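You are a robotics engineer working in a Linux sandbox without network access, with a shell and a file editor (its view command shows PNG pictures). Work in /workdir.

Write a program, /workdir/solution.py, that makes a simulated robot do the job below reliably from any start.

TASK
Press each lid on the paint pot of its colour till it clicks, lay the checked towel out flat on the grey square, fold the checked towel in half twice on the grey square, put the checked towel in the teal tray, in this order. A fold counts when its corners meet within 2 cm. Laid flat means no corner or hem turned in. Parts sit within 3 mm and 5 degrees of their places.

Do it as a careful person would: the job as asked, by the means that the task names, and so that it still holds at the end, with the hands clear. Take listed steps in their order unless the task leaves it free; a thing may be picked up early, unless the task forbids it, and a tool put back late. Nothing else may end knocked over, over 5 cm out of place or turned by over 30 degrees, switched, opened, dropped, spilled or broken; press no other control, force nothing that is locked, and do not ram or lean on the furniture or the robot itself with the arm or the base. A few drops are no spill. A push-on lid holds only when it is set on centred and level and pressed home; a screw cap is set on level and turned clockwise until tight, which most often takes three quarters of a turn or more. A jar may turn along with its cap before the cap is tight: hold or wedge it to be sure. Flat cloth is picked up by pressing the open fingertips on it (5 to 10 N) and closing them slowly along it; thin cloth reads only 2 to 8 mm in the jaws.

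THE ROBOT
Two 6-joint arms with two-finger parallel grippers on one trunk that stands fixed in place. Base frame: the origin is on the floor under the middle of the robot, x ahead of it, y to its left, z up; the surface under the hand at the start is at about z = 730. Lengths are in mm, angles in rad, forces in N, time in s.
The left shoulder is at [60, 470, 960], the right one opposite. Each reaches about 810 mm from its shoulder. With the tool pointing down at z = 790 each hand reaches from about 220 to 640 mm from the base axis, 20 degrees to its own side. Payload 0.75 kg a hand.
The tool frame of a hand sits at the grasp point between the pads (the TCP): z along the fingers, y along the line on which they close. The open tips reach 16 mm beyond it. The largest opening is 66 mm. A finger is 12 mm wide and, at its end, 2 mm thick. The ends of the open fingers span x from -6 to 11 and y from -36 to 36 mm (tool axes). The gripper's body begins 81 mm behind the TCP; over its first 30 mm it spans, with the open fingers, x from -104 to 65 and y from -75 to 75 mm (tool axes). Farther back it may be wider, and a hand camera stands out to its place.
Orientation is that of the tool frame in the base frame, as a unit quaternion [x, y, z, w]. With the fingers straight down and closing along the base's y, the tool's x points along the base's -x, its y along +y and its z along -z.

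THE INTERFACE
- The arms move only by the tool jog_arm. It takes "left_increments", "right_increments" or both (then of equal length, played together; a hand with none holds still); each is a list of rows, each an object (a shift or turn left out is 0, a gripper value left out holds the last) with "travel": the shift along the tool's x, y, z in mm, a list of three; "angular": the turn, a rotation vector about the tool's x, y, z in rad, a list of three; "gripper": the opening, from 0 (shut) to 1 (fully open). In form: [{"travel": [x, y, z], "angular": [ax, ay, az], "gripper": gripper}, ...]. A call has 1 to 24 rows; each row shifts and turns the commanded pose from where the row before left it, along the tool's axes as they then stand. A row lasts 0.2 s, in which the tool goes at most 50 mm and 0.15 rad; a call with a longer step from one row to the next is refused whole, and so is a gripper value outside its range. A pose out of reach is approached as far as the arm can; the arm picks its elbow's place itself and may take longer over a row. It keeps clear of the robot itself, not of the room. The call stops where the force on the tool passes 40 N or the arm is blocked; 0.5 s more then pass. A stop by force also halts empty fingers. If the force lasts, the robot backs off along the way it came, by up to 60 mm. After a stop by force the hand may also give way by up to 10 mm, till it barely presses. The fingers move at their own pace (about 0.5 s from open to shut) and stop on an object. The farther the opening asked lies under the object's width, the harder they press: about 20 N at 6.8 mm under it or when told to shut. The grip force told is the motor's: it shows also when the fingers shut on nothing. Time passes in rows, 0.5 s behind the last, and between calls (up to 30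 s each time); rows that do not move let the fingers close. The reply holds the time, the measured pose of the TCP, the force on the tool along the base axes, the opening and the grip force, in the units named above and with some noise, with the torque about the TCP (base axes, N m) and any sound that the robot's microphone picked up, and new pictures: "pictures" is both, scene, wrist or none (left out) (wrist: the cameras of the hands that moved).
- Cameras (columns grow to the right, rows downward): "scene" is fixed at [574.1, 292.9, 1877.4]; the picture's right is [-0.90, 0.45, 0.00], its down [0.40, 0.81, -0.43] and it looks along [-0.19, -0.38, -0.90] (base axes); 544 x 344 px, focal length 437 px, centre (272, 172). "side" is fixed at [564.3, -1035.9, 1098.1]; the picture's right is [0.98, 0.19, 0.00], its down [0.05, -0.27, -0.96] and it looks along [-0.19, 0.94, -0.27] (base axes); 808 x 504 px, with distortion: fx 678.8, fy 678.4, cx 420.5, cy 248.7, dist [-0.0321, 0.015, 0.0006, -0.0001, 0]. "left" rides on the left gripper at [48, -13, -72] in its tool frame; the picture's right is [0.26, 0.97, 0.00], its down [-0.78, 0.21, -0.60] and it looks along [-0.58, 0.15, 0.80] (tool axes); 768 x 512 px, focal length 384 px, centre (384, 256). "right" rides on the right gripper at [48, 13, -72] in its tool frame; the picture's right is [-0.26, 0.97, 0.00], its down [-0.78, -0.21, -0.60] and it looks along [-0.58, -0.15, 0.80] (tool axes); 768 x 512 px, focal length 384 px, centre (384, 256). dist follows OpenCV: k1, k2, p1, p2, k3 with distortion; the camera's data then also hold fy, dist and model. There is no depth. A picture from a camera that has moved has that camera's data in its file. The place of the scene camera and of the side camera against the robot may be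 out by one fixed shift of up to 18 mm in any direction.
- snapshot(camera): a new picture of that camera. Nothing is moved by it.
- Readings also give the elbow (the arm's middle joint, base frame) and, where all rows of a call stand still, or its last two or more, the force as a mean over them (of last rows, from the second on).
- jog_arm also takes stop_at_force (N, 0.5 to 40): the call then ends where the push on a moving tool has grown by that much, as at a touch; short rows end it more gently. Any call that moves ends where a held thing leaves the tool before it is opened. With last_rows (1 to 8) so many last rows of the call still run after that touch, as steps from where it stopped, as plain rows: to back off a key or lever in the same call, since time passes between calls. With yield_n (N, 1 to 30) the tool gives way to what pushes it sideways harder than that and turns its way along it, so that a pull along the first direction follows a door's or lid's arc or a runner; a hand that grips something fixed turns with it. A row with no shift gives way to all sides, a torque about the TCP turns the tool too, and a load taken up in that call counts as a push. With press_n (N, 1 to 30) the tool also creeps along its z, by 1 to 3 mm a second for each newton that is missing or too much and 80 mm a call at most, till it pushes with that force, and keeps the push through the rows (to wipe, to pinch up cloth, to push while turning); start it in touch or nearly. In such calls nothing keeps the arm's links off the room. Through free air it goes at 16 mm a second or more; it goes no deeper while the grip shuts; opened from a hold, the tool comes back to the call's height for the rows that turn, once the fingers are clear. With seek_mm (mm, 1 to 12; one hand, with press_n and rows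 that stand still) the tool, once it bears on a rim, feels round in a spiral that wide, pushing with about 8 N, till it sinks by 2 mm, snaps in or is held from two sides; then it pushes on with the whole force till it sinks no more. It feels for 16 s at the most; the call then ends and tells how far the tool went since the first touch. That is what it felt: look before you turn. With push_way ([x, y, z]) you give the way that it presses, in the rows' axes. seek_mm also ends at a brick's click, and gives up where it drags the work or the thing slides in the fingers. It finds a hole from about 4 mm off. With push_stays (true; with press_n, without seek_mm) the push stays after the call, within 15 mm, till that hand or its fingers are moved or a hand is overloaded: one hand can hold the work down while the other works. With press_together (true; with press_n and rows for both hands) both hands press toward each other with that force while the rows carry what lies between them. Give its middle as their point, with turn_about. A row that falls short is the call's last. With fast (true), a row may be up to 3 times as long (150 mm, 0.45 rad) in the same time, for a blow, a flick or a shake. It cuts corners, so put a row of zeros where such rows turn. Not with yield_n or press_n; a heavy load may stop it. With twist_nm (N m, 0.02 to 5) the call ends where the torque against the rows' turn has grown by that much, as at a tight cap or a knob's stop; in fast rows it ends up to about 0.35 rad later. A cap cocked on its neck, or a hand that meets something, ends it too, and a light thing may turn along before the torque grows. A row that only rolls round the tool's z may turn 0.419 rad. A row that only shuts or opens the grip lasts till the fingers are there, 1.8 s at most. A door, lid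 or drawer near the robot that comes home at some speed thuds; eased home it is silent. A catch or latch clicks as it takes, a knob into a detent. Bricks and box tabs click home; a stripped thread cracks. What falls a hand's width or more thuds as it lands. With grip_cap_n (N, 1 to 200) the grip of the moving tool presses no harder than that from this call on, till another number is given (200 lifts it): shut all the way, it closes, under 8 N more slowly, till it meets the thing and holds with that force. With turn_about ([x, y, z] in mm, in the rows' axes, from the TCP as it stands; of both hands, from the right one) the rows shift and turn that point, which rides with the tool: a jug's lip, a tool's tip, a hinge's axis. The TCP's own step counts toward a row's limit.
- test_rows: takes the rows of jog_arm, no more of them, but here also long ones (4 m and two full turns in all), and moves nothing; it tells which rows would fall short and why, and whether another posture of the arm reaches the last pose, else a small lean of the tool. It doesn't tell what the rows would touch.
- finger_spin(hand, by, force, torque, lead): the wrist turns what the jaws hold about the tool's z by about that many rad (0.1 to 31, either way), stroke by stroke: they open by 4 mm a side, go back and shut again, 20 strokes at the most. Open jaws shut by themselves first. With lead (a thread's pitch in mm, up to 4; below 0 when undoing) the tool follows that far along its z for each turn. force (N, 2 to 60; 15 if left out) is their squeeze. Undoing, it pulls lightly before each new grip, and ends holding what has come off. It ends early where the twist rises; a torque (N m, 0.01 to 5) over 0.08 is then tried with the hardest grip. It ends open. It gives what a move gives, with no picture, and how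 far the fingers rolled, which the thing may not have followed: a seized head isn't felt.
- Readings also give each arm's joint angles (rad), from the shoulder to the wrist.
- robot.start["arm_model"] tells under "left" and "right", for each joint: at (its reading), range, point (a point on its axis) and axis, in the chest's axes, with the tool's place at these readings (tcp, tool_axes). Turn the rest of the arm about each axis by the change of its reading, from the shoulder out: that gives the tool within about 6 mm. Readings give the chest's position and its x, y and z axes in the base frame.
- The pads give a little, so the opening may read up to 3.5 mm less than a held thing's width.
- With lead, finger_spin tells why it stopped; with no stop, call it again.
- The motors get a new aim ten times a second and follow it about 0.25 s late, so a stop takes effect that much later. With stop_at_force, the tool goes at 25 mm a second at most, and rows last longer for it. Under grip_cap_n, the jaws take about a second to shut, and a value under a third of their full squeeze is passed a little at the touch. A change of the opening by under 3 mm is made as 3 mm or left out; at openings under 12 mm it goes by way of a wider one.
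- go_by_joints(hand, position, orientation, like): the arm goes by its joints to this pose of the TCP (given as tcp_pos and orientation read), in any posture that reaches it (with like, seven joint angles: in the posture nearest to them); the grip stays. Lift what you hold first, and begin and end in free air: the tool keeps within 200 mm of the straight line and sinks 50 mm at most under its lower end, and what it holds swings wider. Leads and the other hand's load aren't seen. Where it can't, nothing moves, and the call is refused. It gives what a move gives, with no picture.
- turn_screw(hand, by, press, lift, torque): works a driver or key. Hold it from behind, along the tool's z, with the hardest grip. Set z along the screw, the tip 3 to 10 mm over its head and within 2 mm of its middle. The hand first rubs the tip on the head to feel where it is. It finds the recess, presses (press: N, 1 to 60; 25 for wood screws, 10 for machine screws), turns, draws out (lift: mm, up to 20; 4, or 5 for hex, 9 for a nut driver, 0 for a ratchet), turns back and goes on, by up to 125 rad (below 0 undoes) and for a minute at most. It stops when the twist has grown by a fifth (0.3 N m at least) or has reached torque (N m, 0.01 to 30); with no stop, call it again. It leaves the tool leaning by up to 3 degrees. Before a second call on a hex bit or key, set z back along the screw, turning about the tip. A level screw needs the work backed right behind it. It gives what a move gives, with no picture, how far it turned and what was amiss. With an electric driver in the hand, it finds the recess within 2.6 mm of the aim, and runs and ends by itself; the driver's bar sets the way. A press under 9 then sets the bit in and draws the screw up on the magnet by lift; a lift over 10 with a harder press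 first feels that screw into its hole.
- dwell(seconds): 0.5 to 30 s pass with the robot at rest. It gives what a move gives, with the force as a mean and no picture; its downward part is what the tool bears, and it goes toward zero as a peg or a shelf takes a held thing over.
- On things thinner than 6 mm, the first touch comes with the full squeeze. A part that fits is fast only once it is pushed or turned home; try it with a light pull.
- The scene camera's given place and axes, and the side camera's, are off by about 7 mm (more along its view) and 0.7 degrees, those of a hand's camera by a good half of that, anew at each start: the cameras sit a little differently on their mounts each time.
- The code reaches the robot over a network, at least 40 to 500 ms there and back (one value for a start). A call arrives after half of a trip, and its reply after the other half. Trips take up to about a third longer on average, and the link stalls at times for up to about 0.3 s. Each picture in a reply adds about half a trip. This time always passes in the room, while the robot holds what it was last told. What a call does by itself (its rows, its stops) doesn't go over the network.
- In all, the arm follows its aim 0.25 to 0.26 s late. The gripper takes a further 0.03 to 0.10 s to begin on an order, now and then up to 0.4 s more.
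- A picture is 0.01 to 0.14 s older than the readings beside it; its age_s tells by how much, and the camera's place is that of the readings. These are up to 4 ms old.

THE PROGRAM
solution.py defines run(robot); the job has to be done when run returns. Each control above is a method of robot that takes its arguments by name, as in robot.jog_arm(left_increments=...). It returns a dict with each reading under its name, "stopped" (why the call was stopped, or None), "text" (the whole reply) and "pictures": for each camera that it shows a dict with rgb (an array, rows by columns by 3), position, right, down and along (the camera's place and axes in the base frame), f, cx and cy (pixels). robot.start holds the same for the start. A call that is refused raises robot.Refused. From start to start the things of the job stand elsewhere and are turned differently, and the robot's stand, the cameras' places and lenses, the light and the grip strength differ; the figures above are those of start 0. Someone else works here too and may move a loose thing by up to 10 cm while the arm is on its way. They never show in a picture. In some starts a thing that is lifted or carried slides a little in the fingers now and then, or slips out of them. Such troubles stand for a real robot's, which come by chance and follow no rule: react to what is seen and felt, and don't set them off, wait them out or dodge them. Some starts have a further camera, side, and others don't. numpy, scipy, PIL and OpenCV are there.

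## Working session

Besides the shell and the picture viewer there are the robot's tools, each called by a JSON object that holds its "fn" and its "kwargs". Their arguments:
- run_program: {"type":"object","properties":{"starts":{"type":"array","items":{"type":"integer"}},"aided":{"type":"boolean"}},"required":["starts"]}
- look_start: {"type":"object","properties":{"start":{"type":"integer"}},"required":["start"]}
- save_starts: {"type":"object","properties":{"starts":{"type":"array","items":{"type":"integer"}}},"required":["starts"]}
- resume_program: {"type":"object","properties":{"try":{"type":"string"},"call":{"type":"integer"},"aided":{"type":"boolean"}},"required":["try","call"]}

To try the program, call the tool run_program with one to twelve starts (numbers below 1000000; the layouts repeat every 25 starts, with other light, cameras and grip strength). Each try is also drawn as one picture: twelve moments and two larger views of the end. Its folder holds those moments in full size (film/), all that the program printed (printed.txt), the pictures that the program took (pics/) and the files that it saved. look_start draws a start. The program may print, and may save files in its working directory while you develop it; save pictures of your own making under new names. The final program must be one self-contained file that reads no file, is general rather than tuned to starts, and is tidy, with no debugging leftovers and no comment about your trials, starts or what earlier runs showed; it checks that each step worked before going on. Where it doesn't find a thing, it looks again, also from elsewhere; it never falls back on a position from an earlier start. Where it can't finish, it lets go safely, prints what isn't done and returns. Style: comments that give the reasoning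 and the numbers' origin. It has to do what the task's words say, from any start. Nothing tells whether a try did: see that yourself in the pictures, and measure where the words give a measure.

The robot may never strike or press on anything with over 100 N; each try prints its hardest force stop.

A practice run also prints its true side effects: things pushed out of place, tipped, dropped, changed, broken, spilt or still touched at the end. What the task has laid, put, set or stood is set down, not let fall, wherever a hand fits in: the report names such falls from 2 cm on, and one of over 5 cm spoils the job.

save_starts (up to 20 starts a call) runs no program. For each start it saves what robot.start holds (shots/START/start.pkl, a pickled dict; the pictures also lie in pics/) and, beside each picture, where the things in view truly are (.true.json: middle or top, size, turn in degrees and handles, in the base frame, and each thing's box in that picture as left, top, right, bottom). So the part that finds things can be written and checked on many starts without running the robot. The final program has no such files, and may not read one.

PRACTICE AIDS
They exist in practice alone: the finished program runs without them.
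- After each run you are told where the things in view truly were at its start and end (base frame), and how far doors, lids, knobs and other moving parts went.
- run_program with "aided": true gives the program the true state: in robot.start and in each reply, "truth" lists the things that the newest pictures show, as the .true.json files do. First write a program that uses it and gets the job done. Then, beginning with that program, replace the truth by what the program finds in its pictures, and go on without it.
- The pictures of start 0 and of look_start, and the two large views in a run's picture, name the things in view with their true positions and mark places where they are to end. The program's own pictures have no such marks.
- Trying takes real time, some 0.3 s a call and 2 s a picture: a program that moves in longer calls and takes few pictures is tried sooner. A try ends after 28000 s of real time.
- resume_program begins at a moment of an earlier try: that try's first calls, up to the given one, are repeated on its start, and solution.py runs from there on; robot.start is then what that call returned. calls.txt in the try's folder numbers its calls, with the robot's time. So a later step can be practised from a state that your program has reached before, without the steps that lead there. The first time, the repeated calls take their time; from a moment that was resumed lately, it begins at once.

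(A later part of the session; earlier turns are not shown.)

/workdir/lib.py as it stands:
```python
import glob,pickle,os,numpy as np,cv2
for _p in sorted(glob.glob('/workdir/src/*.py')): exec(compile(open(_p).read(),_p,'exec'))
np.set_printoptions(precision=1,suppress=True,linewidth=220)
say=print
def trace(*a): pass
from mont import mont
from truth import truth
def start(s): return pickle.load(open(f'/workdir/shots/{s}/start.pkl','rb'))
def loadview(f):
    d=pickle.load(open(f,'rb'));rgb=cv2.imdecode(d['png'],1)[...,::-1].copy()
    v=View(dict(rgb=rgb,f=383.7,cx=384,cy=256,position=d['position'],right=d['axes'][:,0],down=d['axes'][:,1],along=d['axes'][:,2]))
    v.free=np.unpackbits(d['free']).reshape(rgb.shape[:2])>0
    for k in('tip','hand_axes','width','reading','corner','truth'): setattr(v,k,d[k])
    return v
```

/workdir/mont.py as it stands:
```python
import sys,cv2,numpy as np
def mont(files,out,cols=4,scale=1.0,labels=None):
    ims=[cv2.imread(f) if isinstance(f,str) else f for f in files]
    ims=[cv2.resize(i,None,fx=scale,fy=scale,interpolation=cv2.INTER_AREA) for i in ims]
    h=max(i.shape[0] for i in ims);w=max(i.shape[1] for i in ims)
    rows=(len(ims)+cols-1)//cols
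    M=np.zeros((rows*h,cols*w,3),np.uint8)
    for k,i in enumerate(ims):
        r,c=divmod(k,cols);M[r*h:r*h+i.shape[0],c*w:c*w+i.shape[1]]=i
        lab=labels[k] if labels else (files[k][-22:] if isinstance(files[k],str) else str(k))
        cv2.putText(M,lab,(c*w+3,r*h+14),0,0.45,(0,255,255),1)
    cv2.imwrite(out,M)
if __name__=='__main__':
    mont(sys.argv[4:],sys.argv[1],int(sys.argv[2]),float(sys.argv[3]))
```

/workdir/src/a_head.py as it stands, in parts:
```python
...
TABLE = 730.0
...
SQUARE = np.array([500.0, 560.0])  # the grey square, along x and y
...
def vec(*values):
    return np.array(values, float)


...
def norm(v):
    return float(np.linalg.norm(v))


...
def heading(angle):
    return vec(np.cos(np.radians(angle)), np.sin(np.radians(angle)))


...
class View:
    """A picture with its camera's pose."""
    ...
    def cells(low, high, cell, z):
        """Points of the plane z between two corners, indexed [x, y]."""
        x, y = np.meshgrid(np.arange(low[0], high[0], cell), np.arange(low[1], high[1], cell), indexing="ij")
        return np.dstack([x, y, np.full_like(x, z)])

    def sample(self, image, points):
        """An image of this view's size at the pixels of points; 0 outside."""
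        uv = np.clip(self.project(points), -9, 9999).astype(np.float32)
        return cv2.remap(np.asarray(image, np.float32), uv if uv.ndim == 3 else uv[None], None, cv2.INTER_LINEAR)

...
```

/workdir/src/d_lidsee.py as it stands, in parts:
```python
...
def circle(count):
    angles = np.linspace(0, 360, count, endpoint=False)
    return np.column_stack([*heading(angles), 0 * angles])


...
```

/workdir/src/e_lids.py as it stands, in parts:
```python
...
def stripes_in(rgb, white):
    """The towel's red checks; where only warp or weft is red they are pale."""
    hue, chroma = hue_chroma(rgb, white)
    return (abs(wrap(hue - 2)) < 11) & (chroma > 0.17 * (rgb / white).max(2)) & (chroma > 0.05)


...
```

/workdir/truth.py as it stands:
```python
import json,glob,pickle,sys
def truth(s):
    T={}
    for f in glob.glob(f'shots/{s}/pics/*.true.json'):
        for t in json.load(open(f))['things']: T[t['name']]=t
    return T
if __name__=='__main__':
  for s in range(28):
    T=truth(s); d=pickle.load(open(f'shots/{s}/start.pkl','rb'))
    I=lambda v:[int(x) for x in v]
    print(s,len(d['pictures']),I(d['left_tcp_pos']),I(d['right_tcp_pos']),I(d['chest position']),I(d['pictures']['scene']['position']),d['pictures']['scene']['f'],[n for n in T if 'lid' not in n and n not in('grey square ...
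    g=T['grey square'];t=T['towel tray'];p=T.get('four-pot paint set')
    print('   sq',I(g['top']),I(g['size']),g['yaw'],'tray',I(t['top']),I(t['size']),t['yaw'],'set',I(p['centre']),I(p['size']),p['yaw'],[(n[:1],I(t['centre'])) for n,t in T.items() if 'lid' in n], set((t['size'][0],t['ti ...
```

```bash
cd /workdir; cut -c1-170 runs/016_start9/log.txt | grep -v -E 'look|travel|STATE' ; cat > tmp/t41.py <<'E'
from lib import *
import sys
fs=sorted(glob.glob('runs/016_start9/v*.pkl'))
mont([loadview(f).rgb[:380,130:650,::-1].copy() for f in fs],'tmp/m.png',4,0.8,[f[-14:] for f in fs])
E
python3 -c "exec(open('tmp/t41.py').read())"
```

```text
#1 TOWEL  [[237, -63, 731], [267, -91, 744], [383, 217, 732], [255, 270, 731]] 0.46 766.0 edges [ 43.  330.3 138.5 334.5]
TEST 22 0 40 6 1
#3 run/pinch2 l t=200/493 [363.3 213.  741.6] roll -0.3 lean 0 F [ 0 -1  1] w 39.7 0.1 
#4 run/pinch2 l t=201/495 [362.4 214.7 732.6] roll 0.1 lean 0 F [-2  2  3] w 39.7 0.0 
#5 run/pinch2 l t=203/499 [363.2 213.9 732.2] roll 0.1 lean 0 F [-4  3  8] w 40.0 1.6 
#6 run/pinch2 l t=204/505 [364.3 212.9 732.4] roll -0.0 lean 0 F [-3  4  7] w 2.0 30.1 
#7 run/pinch2 l t=206/509 [362.  213.6 770.4] roll 0.4 lean 0 F [-1  1 -3] w 2.0 30.0 
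PINCH left (40, 6, 1, {}) -> 2.0 2.0 30.0
#9 TOWEL up [[237, -63, 731], [273, -93, 739], [382, 225, 735], [286, 279, 731]] 0.43 784.0 edges [ 47.5 337.1 110.2 346.5]
#10 run l t=209/518 [365.5 213.6 736.2] roll 0.2 lean 0 F [-2  2  2] w 2.0 30.0 
#11 run/release/grip l t=210/520 [366.5 213.3 735. ] roll 0.1 lean 0 F [-4  2  1] w 40.0 0.1 
#12 run/release l t=211/523 [366.6 213.7 794. ] roll 0.2 lean 0 F [ 0  0 -3] w 40.0 0.1 
#14 TOWEL down [[237, -63, 731], [273, -93, 739], [388, 230, 734], [277, 280, 732]] 0.45 766.0 edges [ 47.5 343.8 121.8 346.3]
TEST 14 0 36 6 3
#16 run/pinch2 l t=214/529 [375.3 228.3 741.4] roll 0.0 lean 0 F [2 0 2] w 36.0 0.1 
#17 run/pinch2 l t=216/532 [375.9 228.7 732.2] roll 0.1 lean 0 F [0 0 4] w 36.0 0.1 
#18 run/pinch2 l t=217/538 [376.3 228.1 731.6] roll -0.1 lean 0 F [-1  2 12] w 35.7 0.1 
#19 run/pinch2 l t=224/558 [376.  227.1 731.7] roll -0.4 lean 1 F [ 2 -2  8] w 3.8 3.8 
#20 run/pinch2 l t=226/563 [373.9 228.9 772.3] roll 0.5 lean 1 F [-1  1 -2] w 3.5 3.9 
PINCH left (36, 6, 3, {}) -> 3.8 3.5 3.9
#22 TOWEL up [[237, -61, 731], [281, -89, 740], [384, 246, 735], [311, 287, 731]] 0.43 799.0 edges [ 52.9 351.5  83.8 356.8]
#23 run l t=228/576 [375.8 216.7 735. ] roll 0.6 lean 1 F [-3  3  2] w 3.5 3.4 
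#24 run/release/grip l t=229/579 [376.6 215.7 734.8] roll 0.4 lean 1 F [-3  3  1] w 35.4 0.1 
#25 run/release l t=231/581 [374.6 216.2 793.4] roll 0.6 lean 1 F [-1  0 -2] w 35.4 0.1 
#27 TOWEL down [[237, -61, 731], [281, -89, 739], [390, 245, 734], [298, 286, 733]] 0.45 766.0 edges [ 52.8 352.3 100.7 353.3]
TEST 8 0 30 6 3
#29 run/pinch2 l t=234/588 [382.8 244.7 741.5] roll -0.1 lean 0 F [ 1 -1  2] w 30.4 0.0 
#30 run/pinch2 l t=236/592 [383.4 245.6 733.1] roll 0.1 lean 0 F [0 1 4] w 30.4 0.0 
#31 run/pinch2 l t=237/596 [383.9 245.  732.5] roll -0.0 lean 0 F [-2  2 10] w 30.2 0.0 
#32 run/pinch2 l t=239/603 [384.  243.9 732.2] roll -0.1 lean 0 F [0 0 8] w 0.0 23.6 
#33 run/pinch2 l t=240/606 [382.4 244.9 772.3] roll 0.1 lean 0 F [ 0  2 -3] w 0.0 23.4 
PINCH left (30, 6, 3, {}) -> 0.0 0.0 23.4
#35 TOWEL up [[237, -61, 731], [281, -89, 739], [391, 257, 734], [293, 286, 731]] 0.45 766.0 edges [ 52.8 364.1 102.2 352.5]
#36 run l t=243/612 [380.1 219.  734.1] roll 0.3 lean 1 F [-4  3  2] w 0.0 23.1 
#37 run/release/grip l t=244/616 [381.1 217.7 734.2] roll 0.2 lean 0 F [-2  2  1] w 29.9 0.1 
#38 run/release l t=246/618 [379.9 217.9 792.2] roll 0.3 lean 1 F [ 0  1 -3] w 29.9 0.1 
#40 TOWEL down [[237, -61, 731], [281, -89, 739], [392, 255, 733], [294, 289, 731]] 0.47 766.0 edges [ 52.8 362.5 103.7 355.6]
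TEST 20 90 30 6 3
#42 run/pinch2 l t=252/626 [372.8 252.7 741.5] roll -0.2 lean 0 F [ 0 -1  2] w 29.9 0.0 
#43 run/pinch2 l t=253/629 [374.  251.1 732.7] roll 0.0 lean 0 F [-2  3  2] w 29.9 0.1 
#44 run/pinch2 l t=254/635 [375.8 250.1 732.2] roll 0.3 lean 1 F [-3  2  9] w 30.2 0.4 
#45 run/pinch2 l t=261/658 [376.2 248.5 732.1] roll 0.5 lean 1 F [-3  2  9] w 0.0 6.5 
#46 run/pinch2 l t=262/663 [373.9 249.5 771.8] roll -0.2 lean 0 F [-1  1 -3] w 0.0 5.7 
PINCH left (30, 6, 3, {}) -> 0.0 0.0 5.7
#48 TOWEL up [[237, -61, 731], [281, -89, 739], [398, 256, 735], [295, 289, 731]] 0.46 766.0 edges [ 52.8 365.3 108.2 355.8]
#49 run l t=265/669 [368.2 215.7 733.7] roll -0.3 lean 1 F [-3  3  3] w 0.0 5.9 
#50 run/release/grip l t=266/673 [368.8 215.2 733.9] roll -0.3 lean 0 F [-2  3  1] w 29.9 0.0 
#51 run/release l t=268/676 [368.4 214.9 793. ] roll -0.3 lean 1 F [ 0  2 -2] w 29.9 0.1 
#53 TOWEL down [[237, -61, 731], [281, -89, 739], [398, 256, 733], [294, 288, 731]] 0.47 766.0 edges [ 52.8 365.3 108.8 354.6]
TEST 10 90 36 6 3
#55 run/pinch2 l t=272/683 [389.2 255.1 741.8] roll -0.0 lean 0 F [ 1 -1  1] w 36.0 0.0 
#56 run/pinch2 l t=273/685 [390.2 255.1 732.6] roll -0.1 lean 0 F [-2  2  1] w 36.0 0.1 
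#57 run/pinch2 l t=274/691 [392.1 253.5 731.8] roll 0.3 lean 0 F [-4  4 10] w 36.2 1.2 
#58 run/pinch2 l t=277/700 [392.3 252.3 731.9] roll 0.3 lean 1 F [-4  4  8] w 0.0 23.3 
#59 run/pinch2 l t=278/705 [389.1 254.1 768.9] roll -0.7 lean 1 F [-1  1 -2] w 0.0 23.0 
PINCH left (36, 6, 3, {}) -> 0.0 0.0 23.0
#61 TOWEL up [[237, -61, 731], [281, -89, 739], [409, 254, 732], [298, 290, 731]] 0.47 766.0 edges [ 52.8 367.1 116.7 357.2]
#62 run l t=281/712 [378.9 218.9 734.7] roll -0.6 lean 1 F [-3  2  2] w 0.0 23.8 
#63 run/release/grip l t=282/716 [379.6 218.1 734.4] roll -0.5 lean 1 F [-3  3  2] w 36.0 0.1 
#64 run/release l t=284/719 [378.7 217.7 793.4] roll -0.7 lean 1 F [-1  1 -2] w 36.0 0.1 
#66 TOWEL down [[237, -61, 731], [281, -89, 740], [411, 255, 731], [298, 290, 731]] 0.47 765.0 edges [ 52.9 368.8 118.3 357.2]
TEST 14 0 36 3 1
#68 run/pinch2 l t=290/729 [398.5 252.6 742.4] roll -0.1 lean 0 F [ 1 -1  2] w 36.0 0.0 
#69 run/pinch2 l t=291/732 [397.4 253.3 732.9] roll 0.0 lean 0 F [-4  4  8] w 35.7 0.1 
#70 run/pinch2 l t=293/737 [397.8 252.9 732.9] roll 0.0 lean 0 F [-3  3  5] w 36.0 0.0 
#71 run/pinch2 l t=295/745 [398.4 252.7 733.1] roll -0.1 lean 0 F [-4  2  5] w 0.0 23.2 
#72 run/pinch2 l t=296/749 [397.4 253.8 771.5] roll 0.4 lean 0 F [-1  0 -2] w 0.0 23.3 
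PINCH left (36, 3, 1, {}) -> 0.0 0.0 23.3
#74 TOWEL up [[237, -60, 731], [282, -87, 740], [411, 267, 733], [297, 291, 731]] 0.47 765.0 edges [ 53.2 377.8 116.5 357.1]
#75 run l t=299/755 [375.  217.  734.6] roll 0.6 lean 1 F [-3  3  2] w 0.0 23.5 
#76 run/release/grip l t=300/758 [376.3 215.3 734.6] roll -0.0 lean 0 F [-1  0  1] w 36.0 0.1 
#77 run/release l t=302/762 [374.4 216.  794.1] roll 0.2 lean 0 F [-1  2 -4] w 36.0 0.1 
#79 TOWEL down [[237, -60, 731], [282, -87, 740], [411, 265, 733], [297, 291, 731]] 0.47 765.0 edges [ 53.2 375.9 116.9 357.1]
TEST 30 0 40 6 3
#81 run/pinch2 l t=305/768 [383.7 259.  740.9] roll -0.1 lean 0 F [ 1 -1  1] w 40.0 0.1 
#82 run/pinch2 l t=306/771 [381.5 258.5 732.4] roll -0.0 lean 0 F [-2  0  1] w 40.0 0.1 
#83 run/pinch2 l t=308/776 [384.3 256.3 731.1] roll -0.6 lean 1 F [-4  2 10] w 39.7 0.0 
#84 run/pinch2 l t=314/798 [385.7 255.  731.7] roll -0.7 lean 1 F [-3  1  8] w 2.3 30.0 
#85 run/pinch2 l t=316/804 [381.7 258.4 770. ] roll 0.7 lean 1 F [-1  0 -2] w 2.3 30.2 
PINCH left (40, 6, 3, {}) -> 2.3 2.3 30.2
#87 TOWEL up [[234, -44, 731], [286, -76, 734], [404, 280, 734], [308, 304, 731]] 0.46 786.0 edges [ 61.1 376.   99.  356.8]
#88 run l t=319/818 [360.  214.  734.8] roll 1.0 lean 1 F [-2  3  2] w 2.3 30.3 
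#89 run/release/grip l t=320/822 [360.4 213.2 733.8] roll 0.9 lean 1 F [-2  3  2] w 40.3 0.0 
#90 run/release l t=321/827 [359.2 213.  792.4] roll 0.9 lean 1 F [-2  1 -3] w 40.3 0.0 
#92 TOWEL down [[234, -44, 731], [287, -76, 734], [400, 277, 735], [297, 295, 733]] 0.45 765.0 edges [ 62.  371.6 104.6 345.8]
```

View /workdir/tmp/m.png

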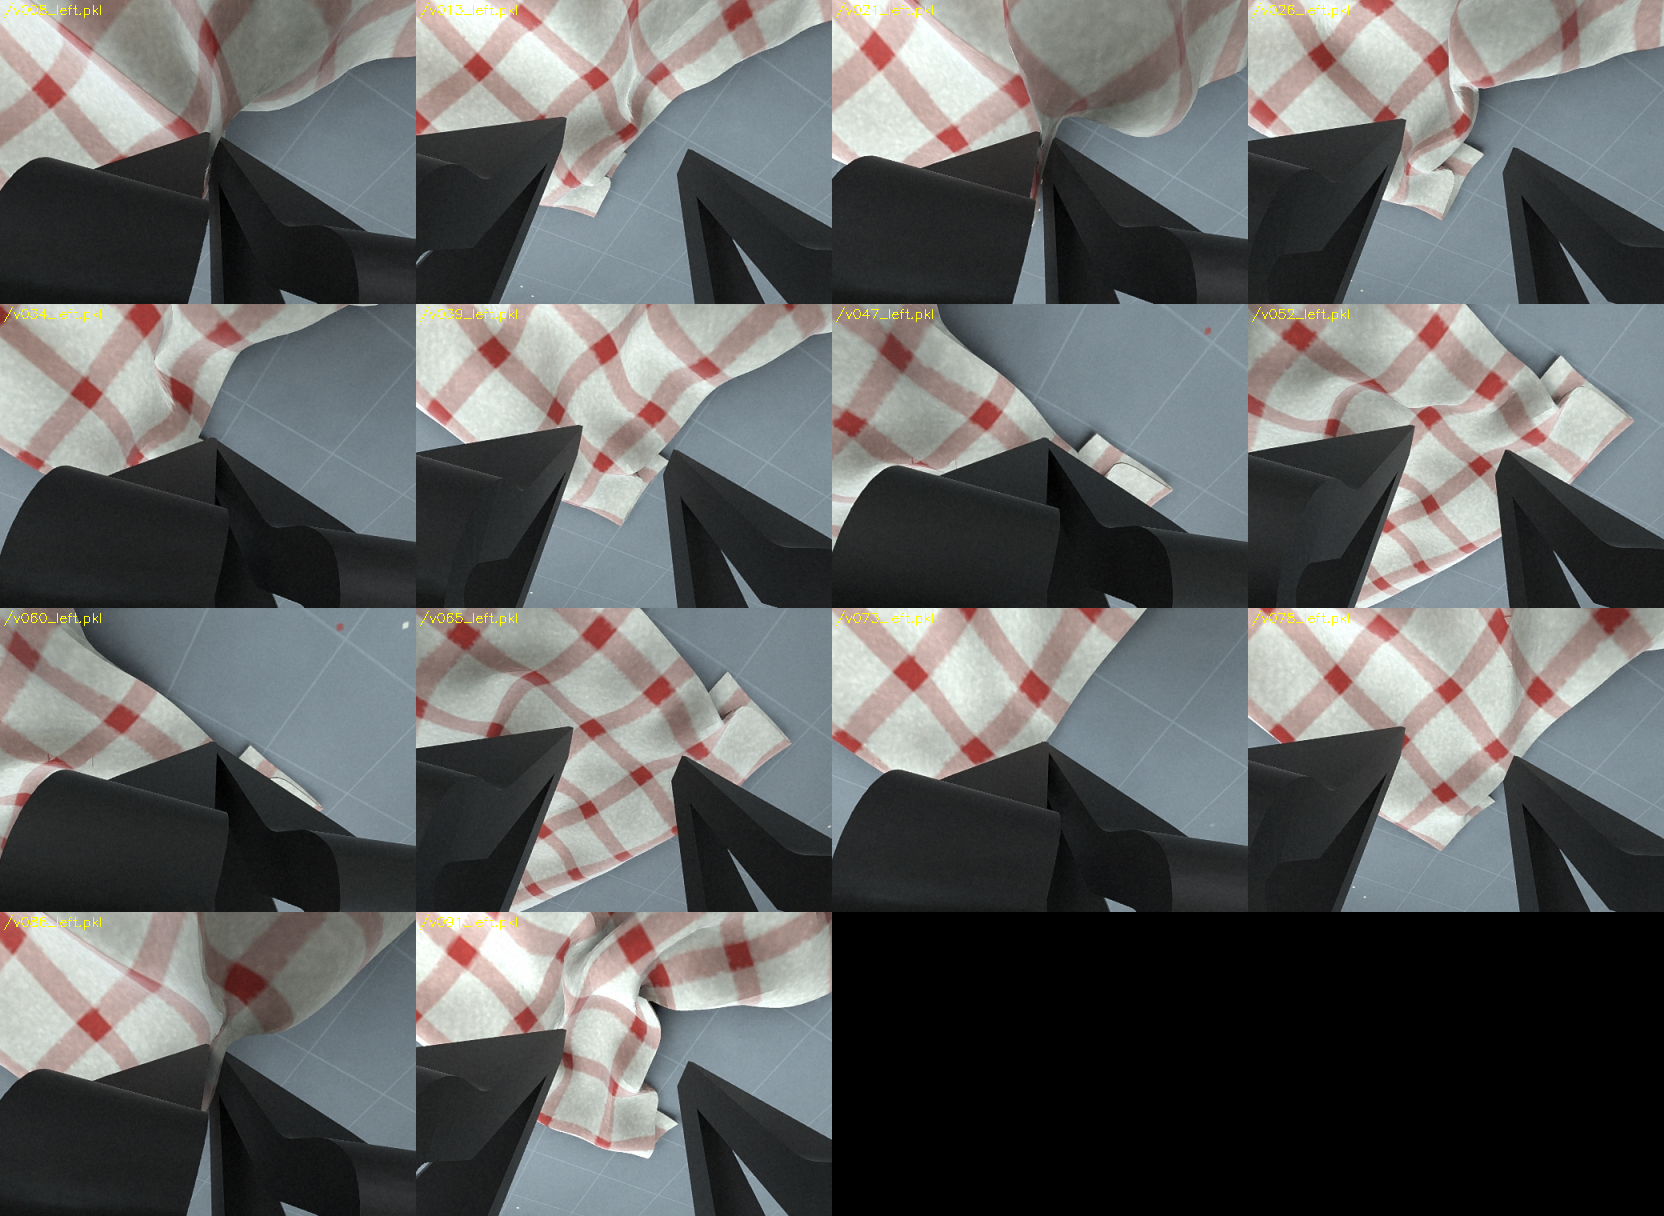

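```bash
cd /workdir; cat > tmp/t42.py <<'E'
from lib import *
ims=[]
for f in ('015_start9/v059_right','015_start9/v098_left','015_start3/v077_right','015_start3/v022_right'):
    v=loadview(f'runs/{f}.pkl'); r=v.rgb.astype(np.float32)
    s=cv2.GaussianBlur(r,(0,0),0.8)+3
    w=np.log(s[...,0]/s[...,2])-np.log(v.white[0]/v.white[2])
    ims+= [v.rgb[...,::-1].copy(), cv2.applyColorMap(np.clip((w+0.35)/0.7*255,0,255).astype(np.uint8),cv2.COLORMAP_JET)]
mont(ims,'tmp/m.png',2,0.9)
E
python3 -c "exec(open('tmp/t42.py').read())"
```

```text
(no output)
```

View /workdir/tmp/m.png

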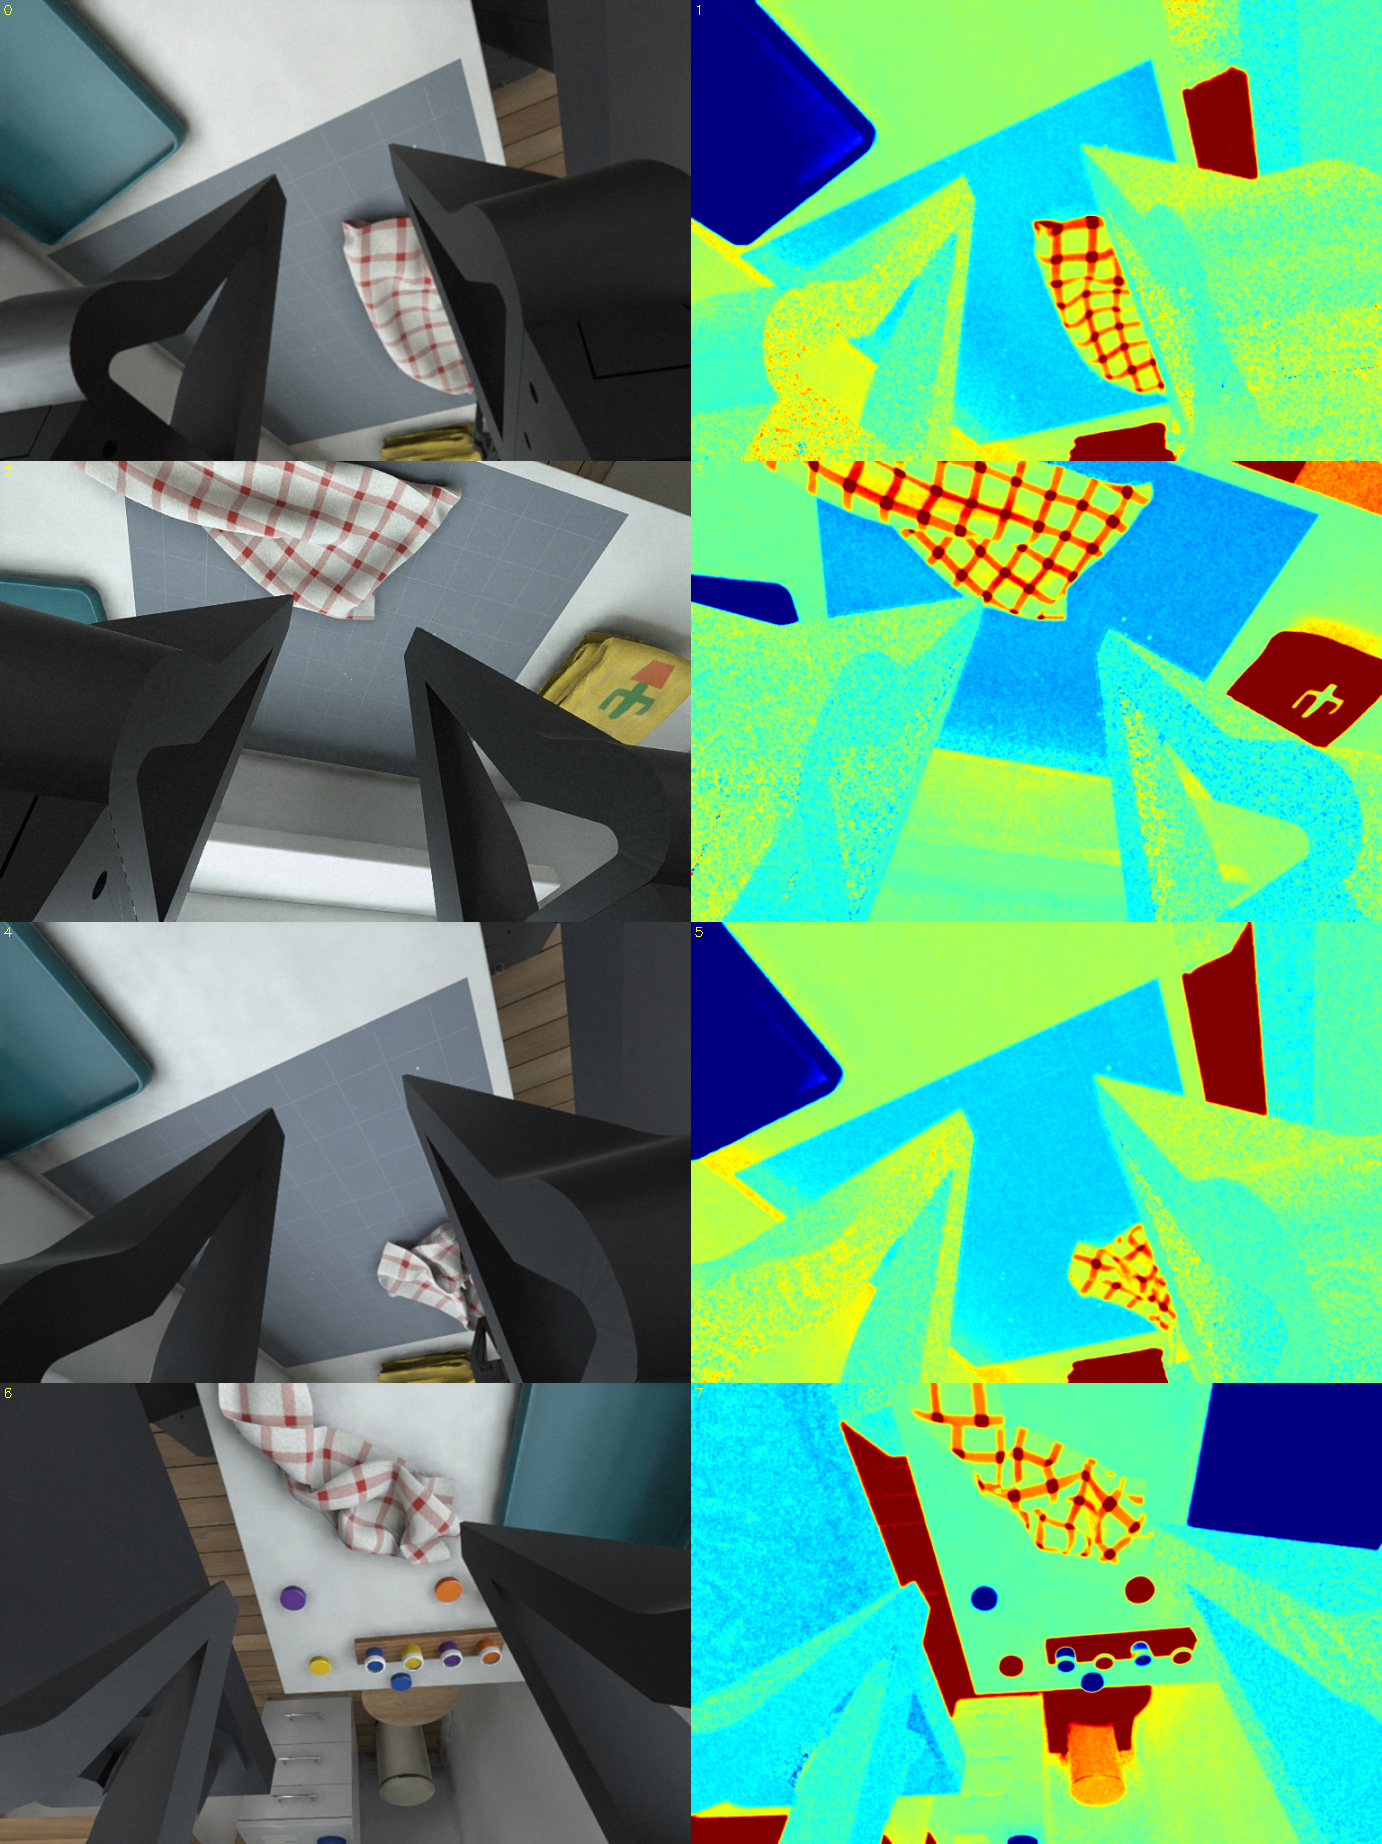

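```bash
cd /workdir; cat > src/f_clothsee.py <<'E'
# ---------------------------------------------------------------- seeing the towel

TOWEL = vec(275.0, 378.0)
CLOTH_Z = TABLE + 2  # the top of one layer
CELL = 1.5  # of the towel's map


def disc(radius):
    size = 2 * int(round(radius / CELL)) + 1
    return cv2.getStructuringElement(cv2.MORPH_ELLIPSE, (size, size))


def morph(mask, operation, radius):
    return cv2.morphologyEx(mask.astype(np.uint8), operation, disc(radius)) > 0


class Outline:
    """The towel's outline on the counter: what is cloth in all the views that show it."""

    def __init__(self, views, corner):
        self.low, high = corner + (-70, -470), corner + SQUARE + (15, 15)
        self.cells = View.cells(self.low, high, CELL, CLOTH_Z)
        place = self.cells[..., :2] - corner
        self.on_square = np.all((place > 5) & (place < SQUARE - 5), 2)
        self.seen, self.stripes, bare = (np.zeros(self.on_square.shape, bool) for _ in range(3))
        for view in views:
            cloth, stripes, seen = self.classify(view)
            self.seen |= seen
            self.stripes |= stripes
            bare |= seen & ~cloth
        labels, count = ndimage.label(morph(self.seen & ~bare, cv2.MORPH_OPEN, 3))
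        red = np.bincount(labels[self.stripes], minlength=count + 2)[1:]
        self.found = red.max() * CELL ** 2 > 300
        self.mask = ndimage.binary_fill_holes(labels == 1 + red.argmax()) & self.found
        self.area = self.mask.sum() * CELL ** 2
        self.points = self.cells[self.mask][:, :2]
        self.edge = self.trace_edge() if self.found else np.zeros((0, 2))

    def classify(self, view):
        """Which cells a view shows as cloth, as stripe, and at all.

        The towel's white is warmer than the square's grey by 0.2 in log(red / blue), in
        shadow too. From the white counter it hardly differs: there the stripes must tell.
        """
        rgb = view.sample(cv2.GaussianBlur(view.rgb.astype(np.float32), (0, 0), 0.7), self.cells) + 2
        rays = self.cells - view.position
        seen = (view.sample(view.free, self.cells) > 0.99) & (-rays[..., 2] > 0.5 * np.linalg.norm(rays, axis=2))
        stripes = morph(stripes_in(rgb, view.white) & seen, cv2.MORPH_OPEN, 1.5)
        checks = morph(stripes, cv2.MORPH_CLOSE, 24)
        between = checks & ~morph(stripes, cv2.MORPH_DILATE, 3) & seen
        if between.sum() < 30:
            return stripes, stripes, seen
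        warmth, level = np.log(rgb[..., 0] / rgb[..., 2]), rgb[..., 0]
        warm = (warmth > np.median(warmth[between]) - 0.1) & (level > 0.3 * np.median(level[between]))
        near = morph(checks, cv2.MORPH_DILATE, 45)
        return np.where(self.on_square, warm & near, morph(checks, cv2.MORPH_DILATE, 5)) & seen, stripes, seen

    def trace_edge(self):
        """The outline as points 1 mm apart, anticlockwise."""
        contours, _ = cv2.findContours(self.mask.astype(np.uint8), cv2.RETR_EXTERNAL, cv2.CHAIN_APPROX_NONE)
        edge = self.low + CELL * max(contours, key=len)[:, 0, ::-1]
        edge = ndimage.gaussian_filter1d(edge, 1.5, axis=0, mode="wrap")
        length = np.r_[0, np.cumsum(np.linalg.norm(np.diff(edge, axis=0), axis=1))]
        edge = np.column_stack([np.interp(np.arange(0, length[-1]), length, edge[:, k]) for k in (0, 1)])
        return edge if cv2.contourArea(edge.astype(np.float32), True) > 0 else edge[::-1]

    def value(self, image, points):
        index = np.round((np.asarray(points)[..., :2] - self.low) / CELL).astype(int)
        index = np.clip(index, 0, np.array(image.shape) - 1)
        return image[index[..., 0], index[..., 1]]

    def tips(self, span=35):
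        """The outline's convex corners as (point, inward direction, angle), where they are in full view."""
        if len(self.edge) < 4 * span:
            return []
        back, ahead = (np.roll(self.edge, k, 0) - self.edge for k in (span, -span))
        first = np.degrees(np.arctan2(ahead[:, 1], ahead[:, 0]))
        angle = (np.degrees(np.arctan2(back[:, 1], back[:, 0])) - first) % 360
        sharpest = (angle == ndimage.minimum_filter1d(angle, span, mode="wrap")) & (angle < 135)
        clear = morph(self.seen, cv2.MORPH_ERODE, 6)
        return [(self.edge[k], heading(first[k] + angle[k] / 2), angle[k])
                for k in np.flatnonzero(sharpest) if self.value(clear, self.edge[k])]
E
cat > dev/show.py <<'E'
def show_outline(o,views,crop=True):
    img=np.zeros(o.mask.shape+(3,),np.float32); best=np.zeros(o.mask.shape)
    for v in views:
        seen=v.sample(v.free,o.cells)>0.99; q=seen/np.linalg.norm(o.cells-v.position,axis=2)
        m=q>best; img[m]=v.sample(v.rgb,o.cells)[m]; best=np.maximum(best,q)
    img=cv2.resize(img[...,::-1].astype(np.uint8),None,fx=2,fy=2)
    px=lambda p:tuple(((np.asarray(p)[:2]-o.low)/CELL*2+0.5)[::-1].astype(int).tolist())
    for p in o.edge[::3]: cv2.circle(img,px(p),0,(0,255,0),-1)
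    for p,w,a in o.tips(): cv2.line(img,px(p),px(p+30*w),(255,0,0),2); cv2.putText(img,'%d'%a,px(p-18*w),0,0.5,(0,0,255),1)
    if crop and o.found:
        a=px(o.points.min(0)-45);b=px(o.points.max(0)+45); img=img[max(0,a[1]):b[1],max(0,a[0]):b[0]]
    return img.copy()
E
cat >> lib.py <<'E'
exec(open('/workdir/dev/show.py').read())
E
cat > tmp/t43.py <<'E'
from lib import *
import time
ims=[]
for f in ('015_start9/v059_right','015_start9/v098_left','015_start3/v077_right','015_start3/v022_right','015_start9/v022_right','015_start9/v039_left','015_start9/v062_right','015_start9/v081_left','016_start9/v052_left','016_start9/v091_left'):
    v=loadview(f'runs/{f}.pkl'); t=time.time(); o=Outline([v],v.corner); print(f,time.time()-t,o.area)
    ims.append(show_outline(o,[v]))
mont(ims,'tmp/m.png',3,1.0)
E
python3 -c "exec(open('tmp/t43.py').read())"
```

```text
015_start9/v059_right 0.09049534797668457 21296.25
015_start9/v098_left 0.07444405555725098 39147.75
015_start3/v077_right 0.07514739036560059 11274.75
015_start3/v022_right 0.07164978981018066 17730.0
015_start9/v022_right 0.06826901435852051 17046.0
015_start9/v039_left 0.06888198852539062 27776.25
015_start9/v062_right 0.0682837963104248 14868.0
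015_start9/v081_left 0.06720399856567383 16033.5
016_start9/v052_left 0.0677030086517334 11666.25
016_start9/v091_left 0.06801247596740723 13083.75
```

View /workdir/tmp/m.png

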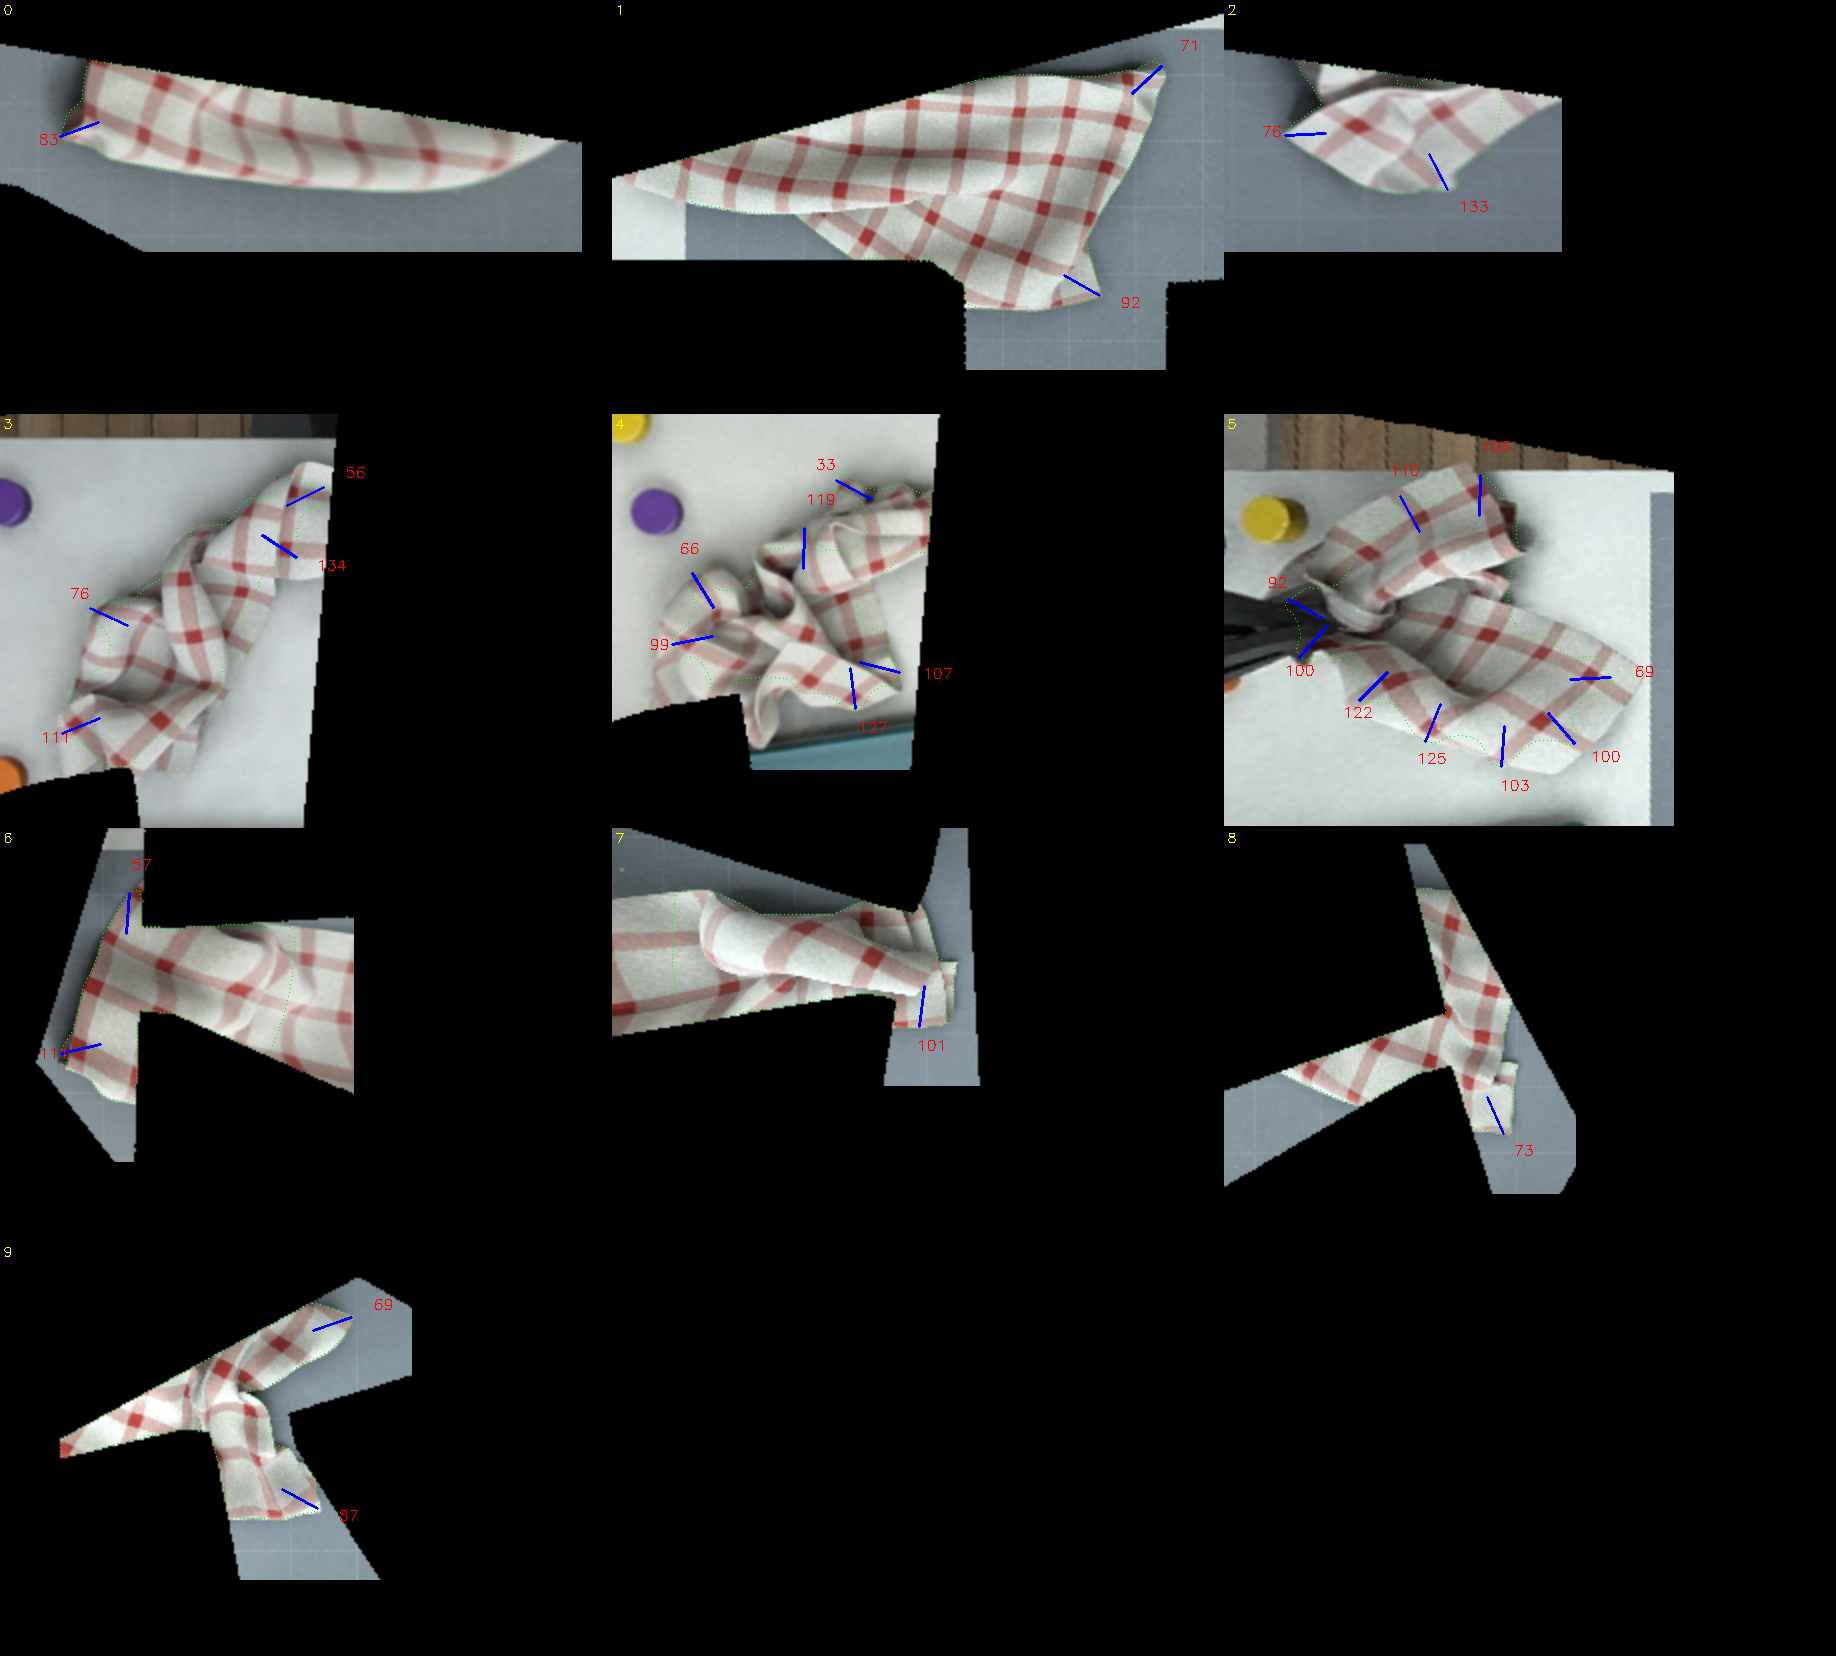

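```bash
cd /workdir; cat > tmp/t44.py <<'E'
from lib import *
ims=[]
for f in ('015_start9/v059_right','015_start9/v062_right','015_start3/v022_right','014_start24/v026_right','014_start8/v022_right','014_start18/v022_right'):
    g=glob.glob(f'runs/{f}.pkl') or sorted(glob.glob(f'runs/{f[:-10]}v02[2-9]_right.pkl'))[-1:]
    v=loadview(g[0]); r=np.log((cv2.GaussianBlur(v.rgb.astype(np.float32),(0,0),0.8)+2)/v.white); print(v.white)
    a=r[...,0]-r[...,1]; b=r[...,1]-r[...,2]
    J=lambda w:cv2.applyColorMap(np.clip((w+0.15)/0.5*255,0,255).astype(np.uint8),cv2.COLORMAP_JET)
    st=(a>0.1)&(abs(b)<0.3*a+0.05)
    ims+= [v.rgb[...,::-1].copy(),J(a),J(b),np.dstack([st*255]*3).astype(np.uint8)]
mont(ims,'tmp/m.png',4,0.55)
E
python3 -c "exec(open('tmp/t44.py').read())"
```

```text
[177.9 182.5 180.8]
[169.2 169.5 165.6]
[167.6 170.6 170.1]
[175.6 182.3 177.6]
[161.3 158.4 151.8]
[179.6 181.1 173.2]
```

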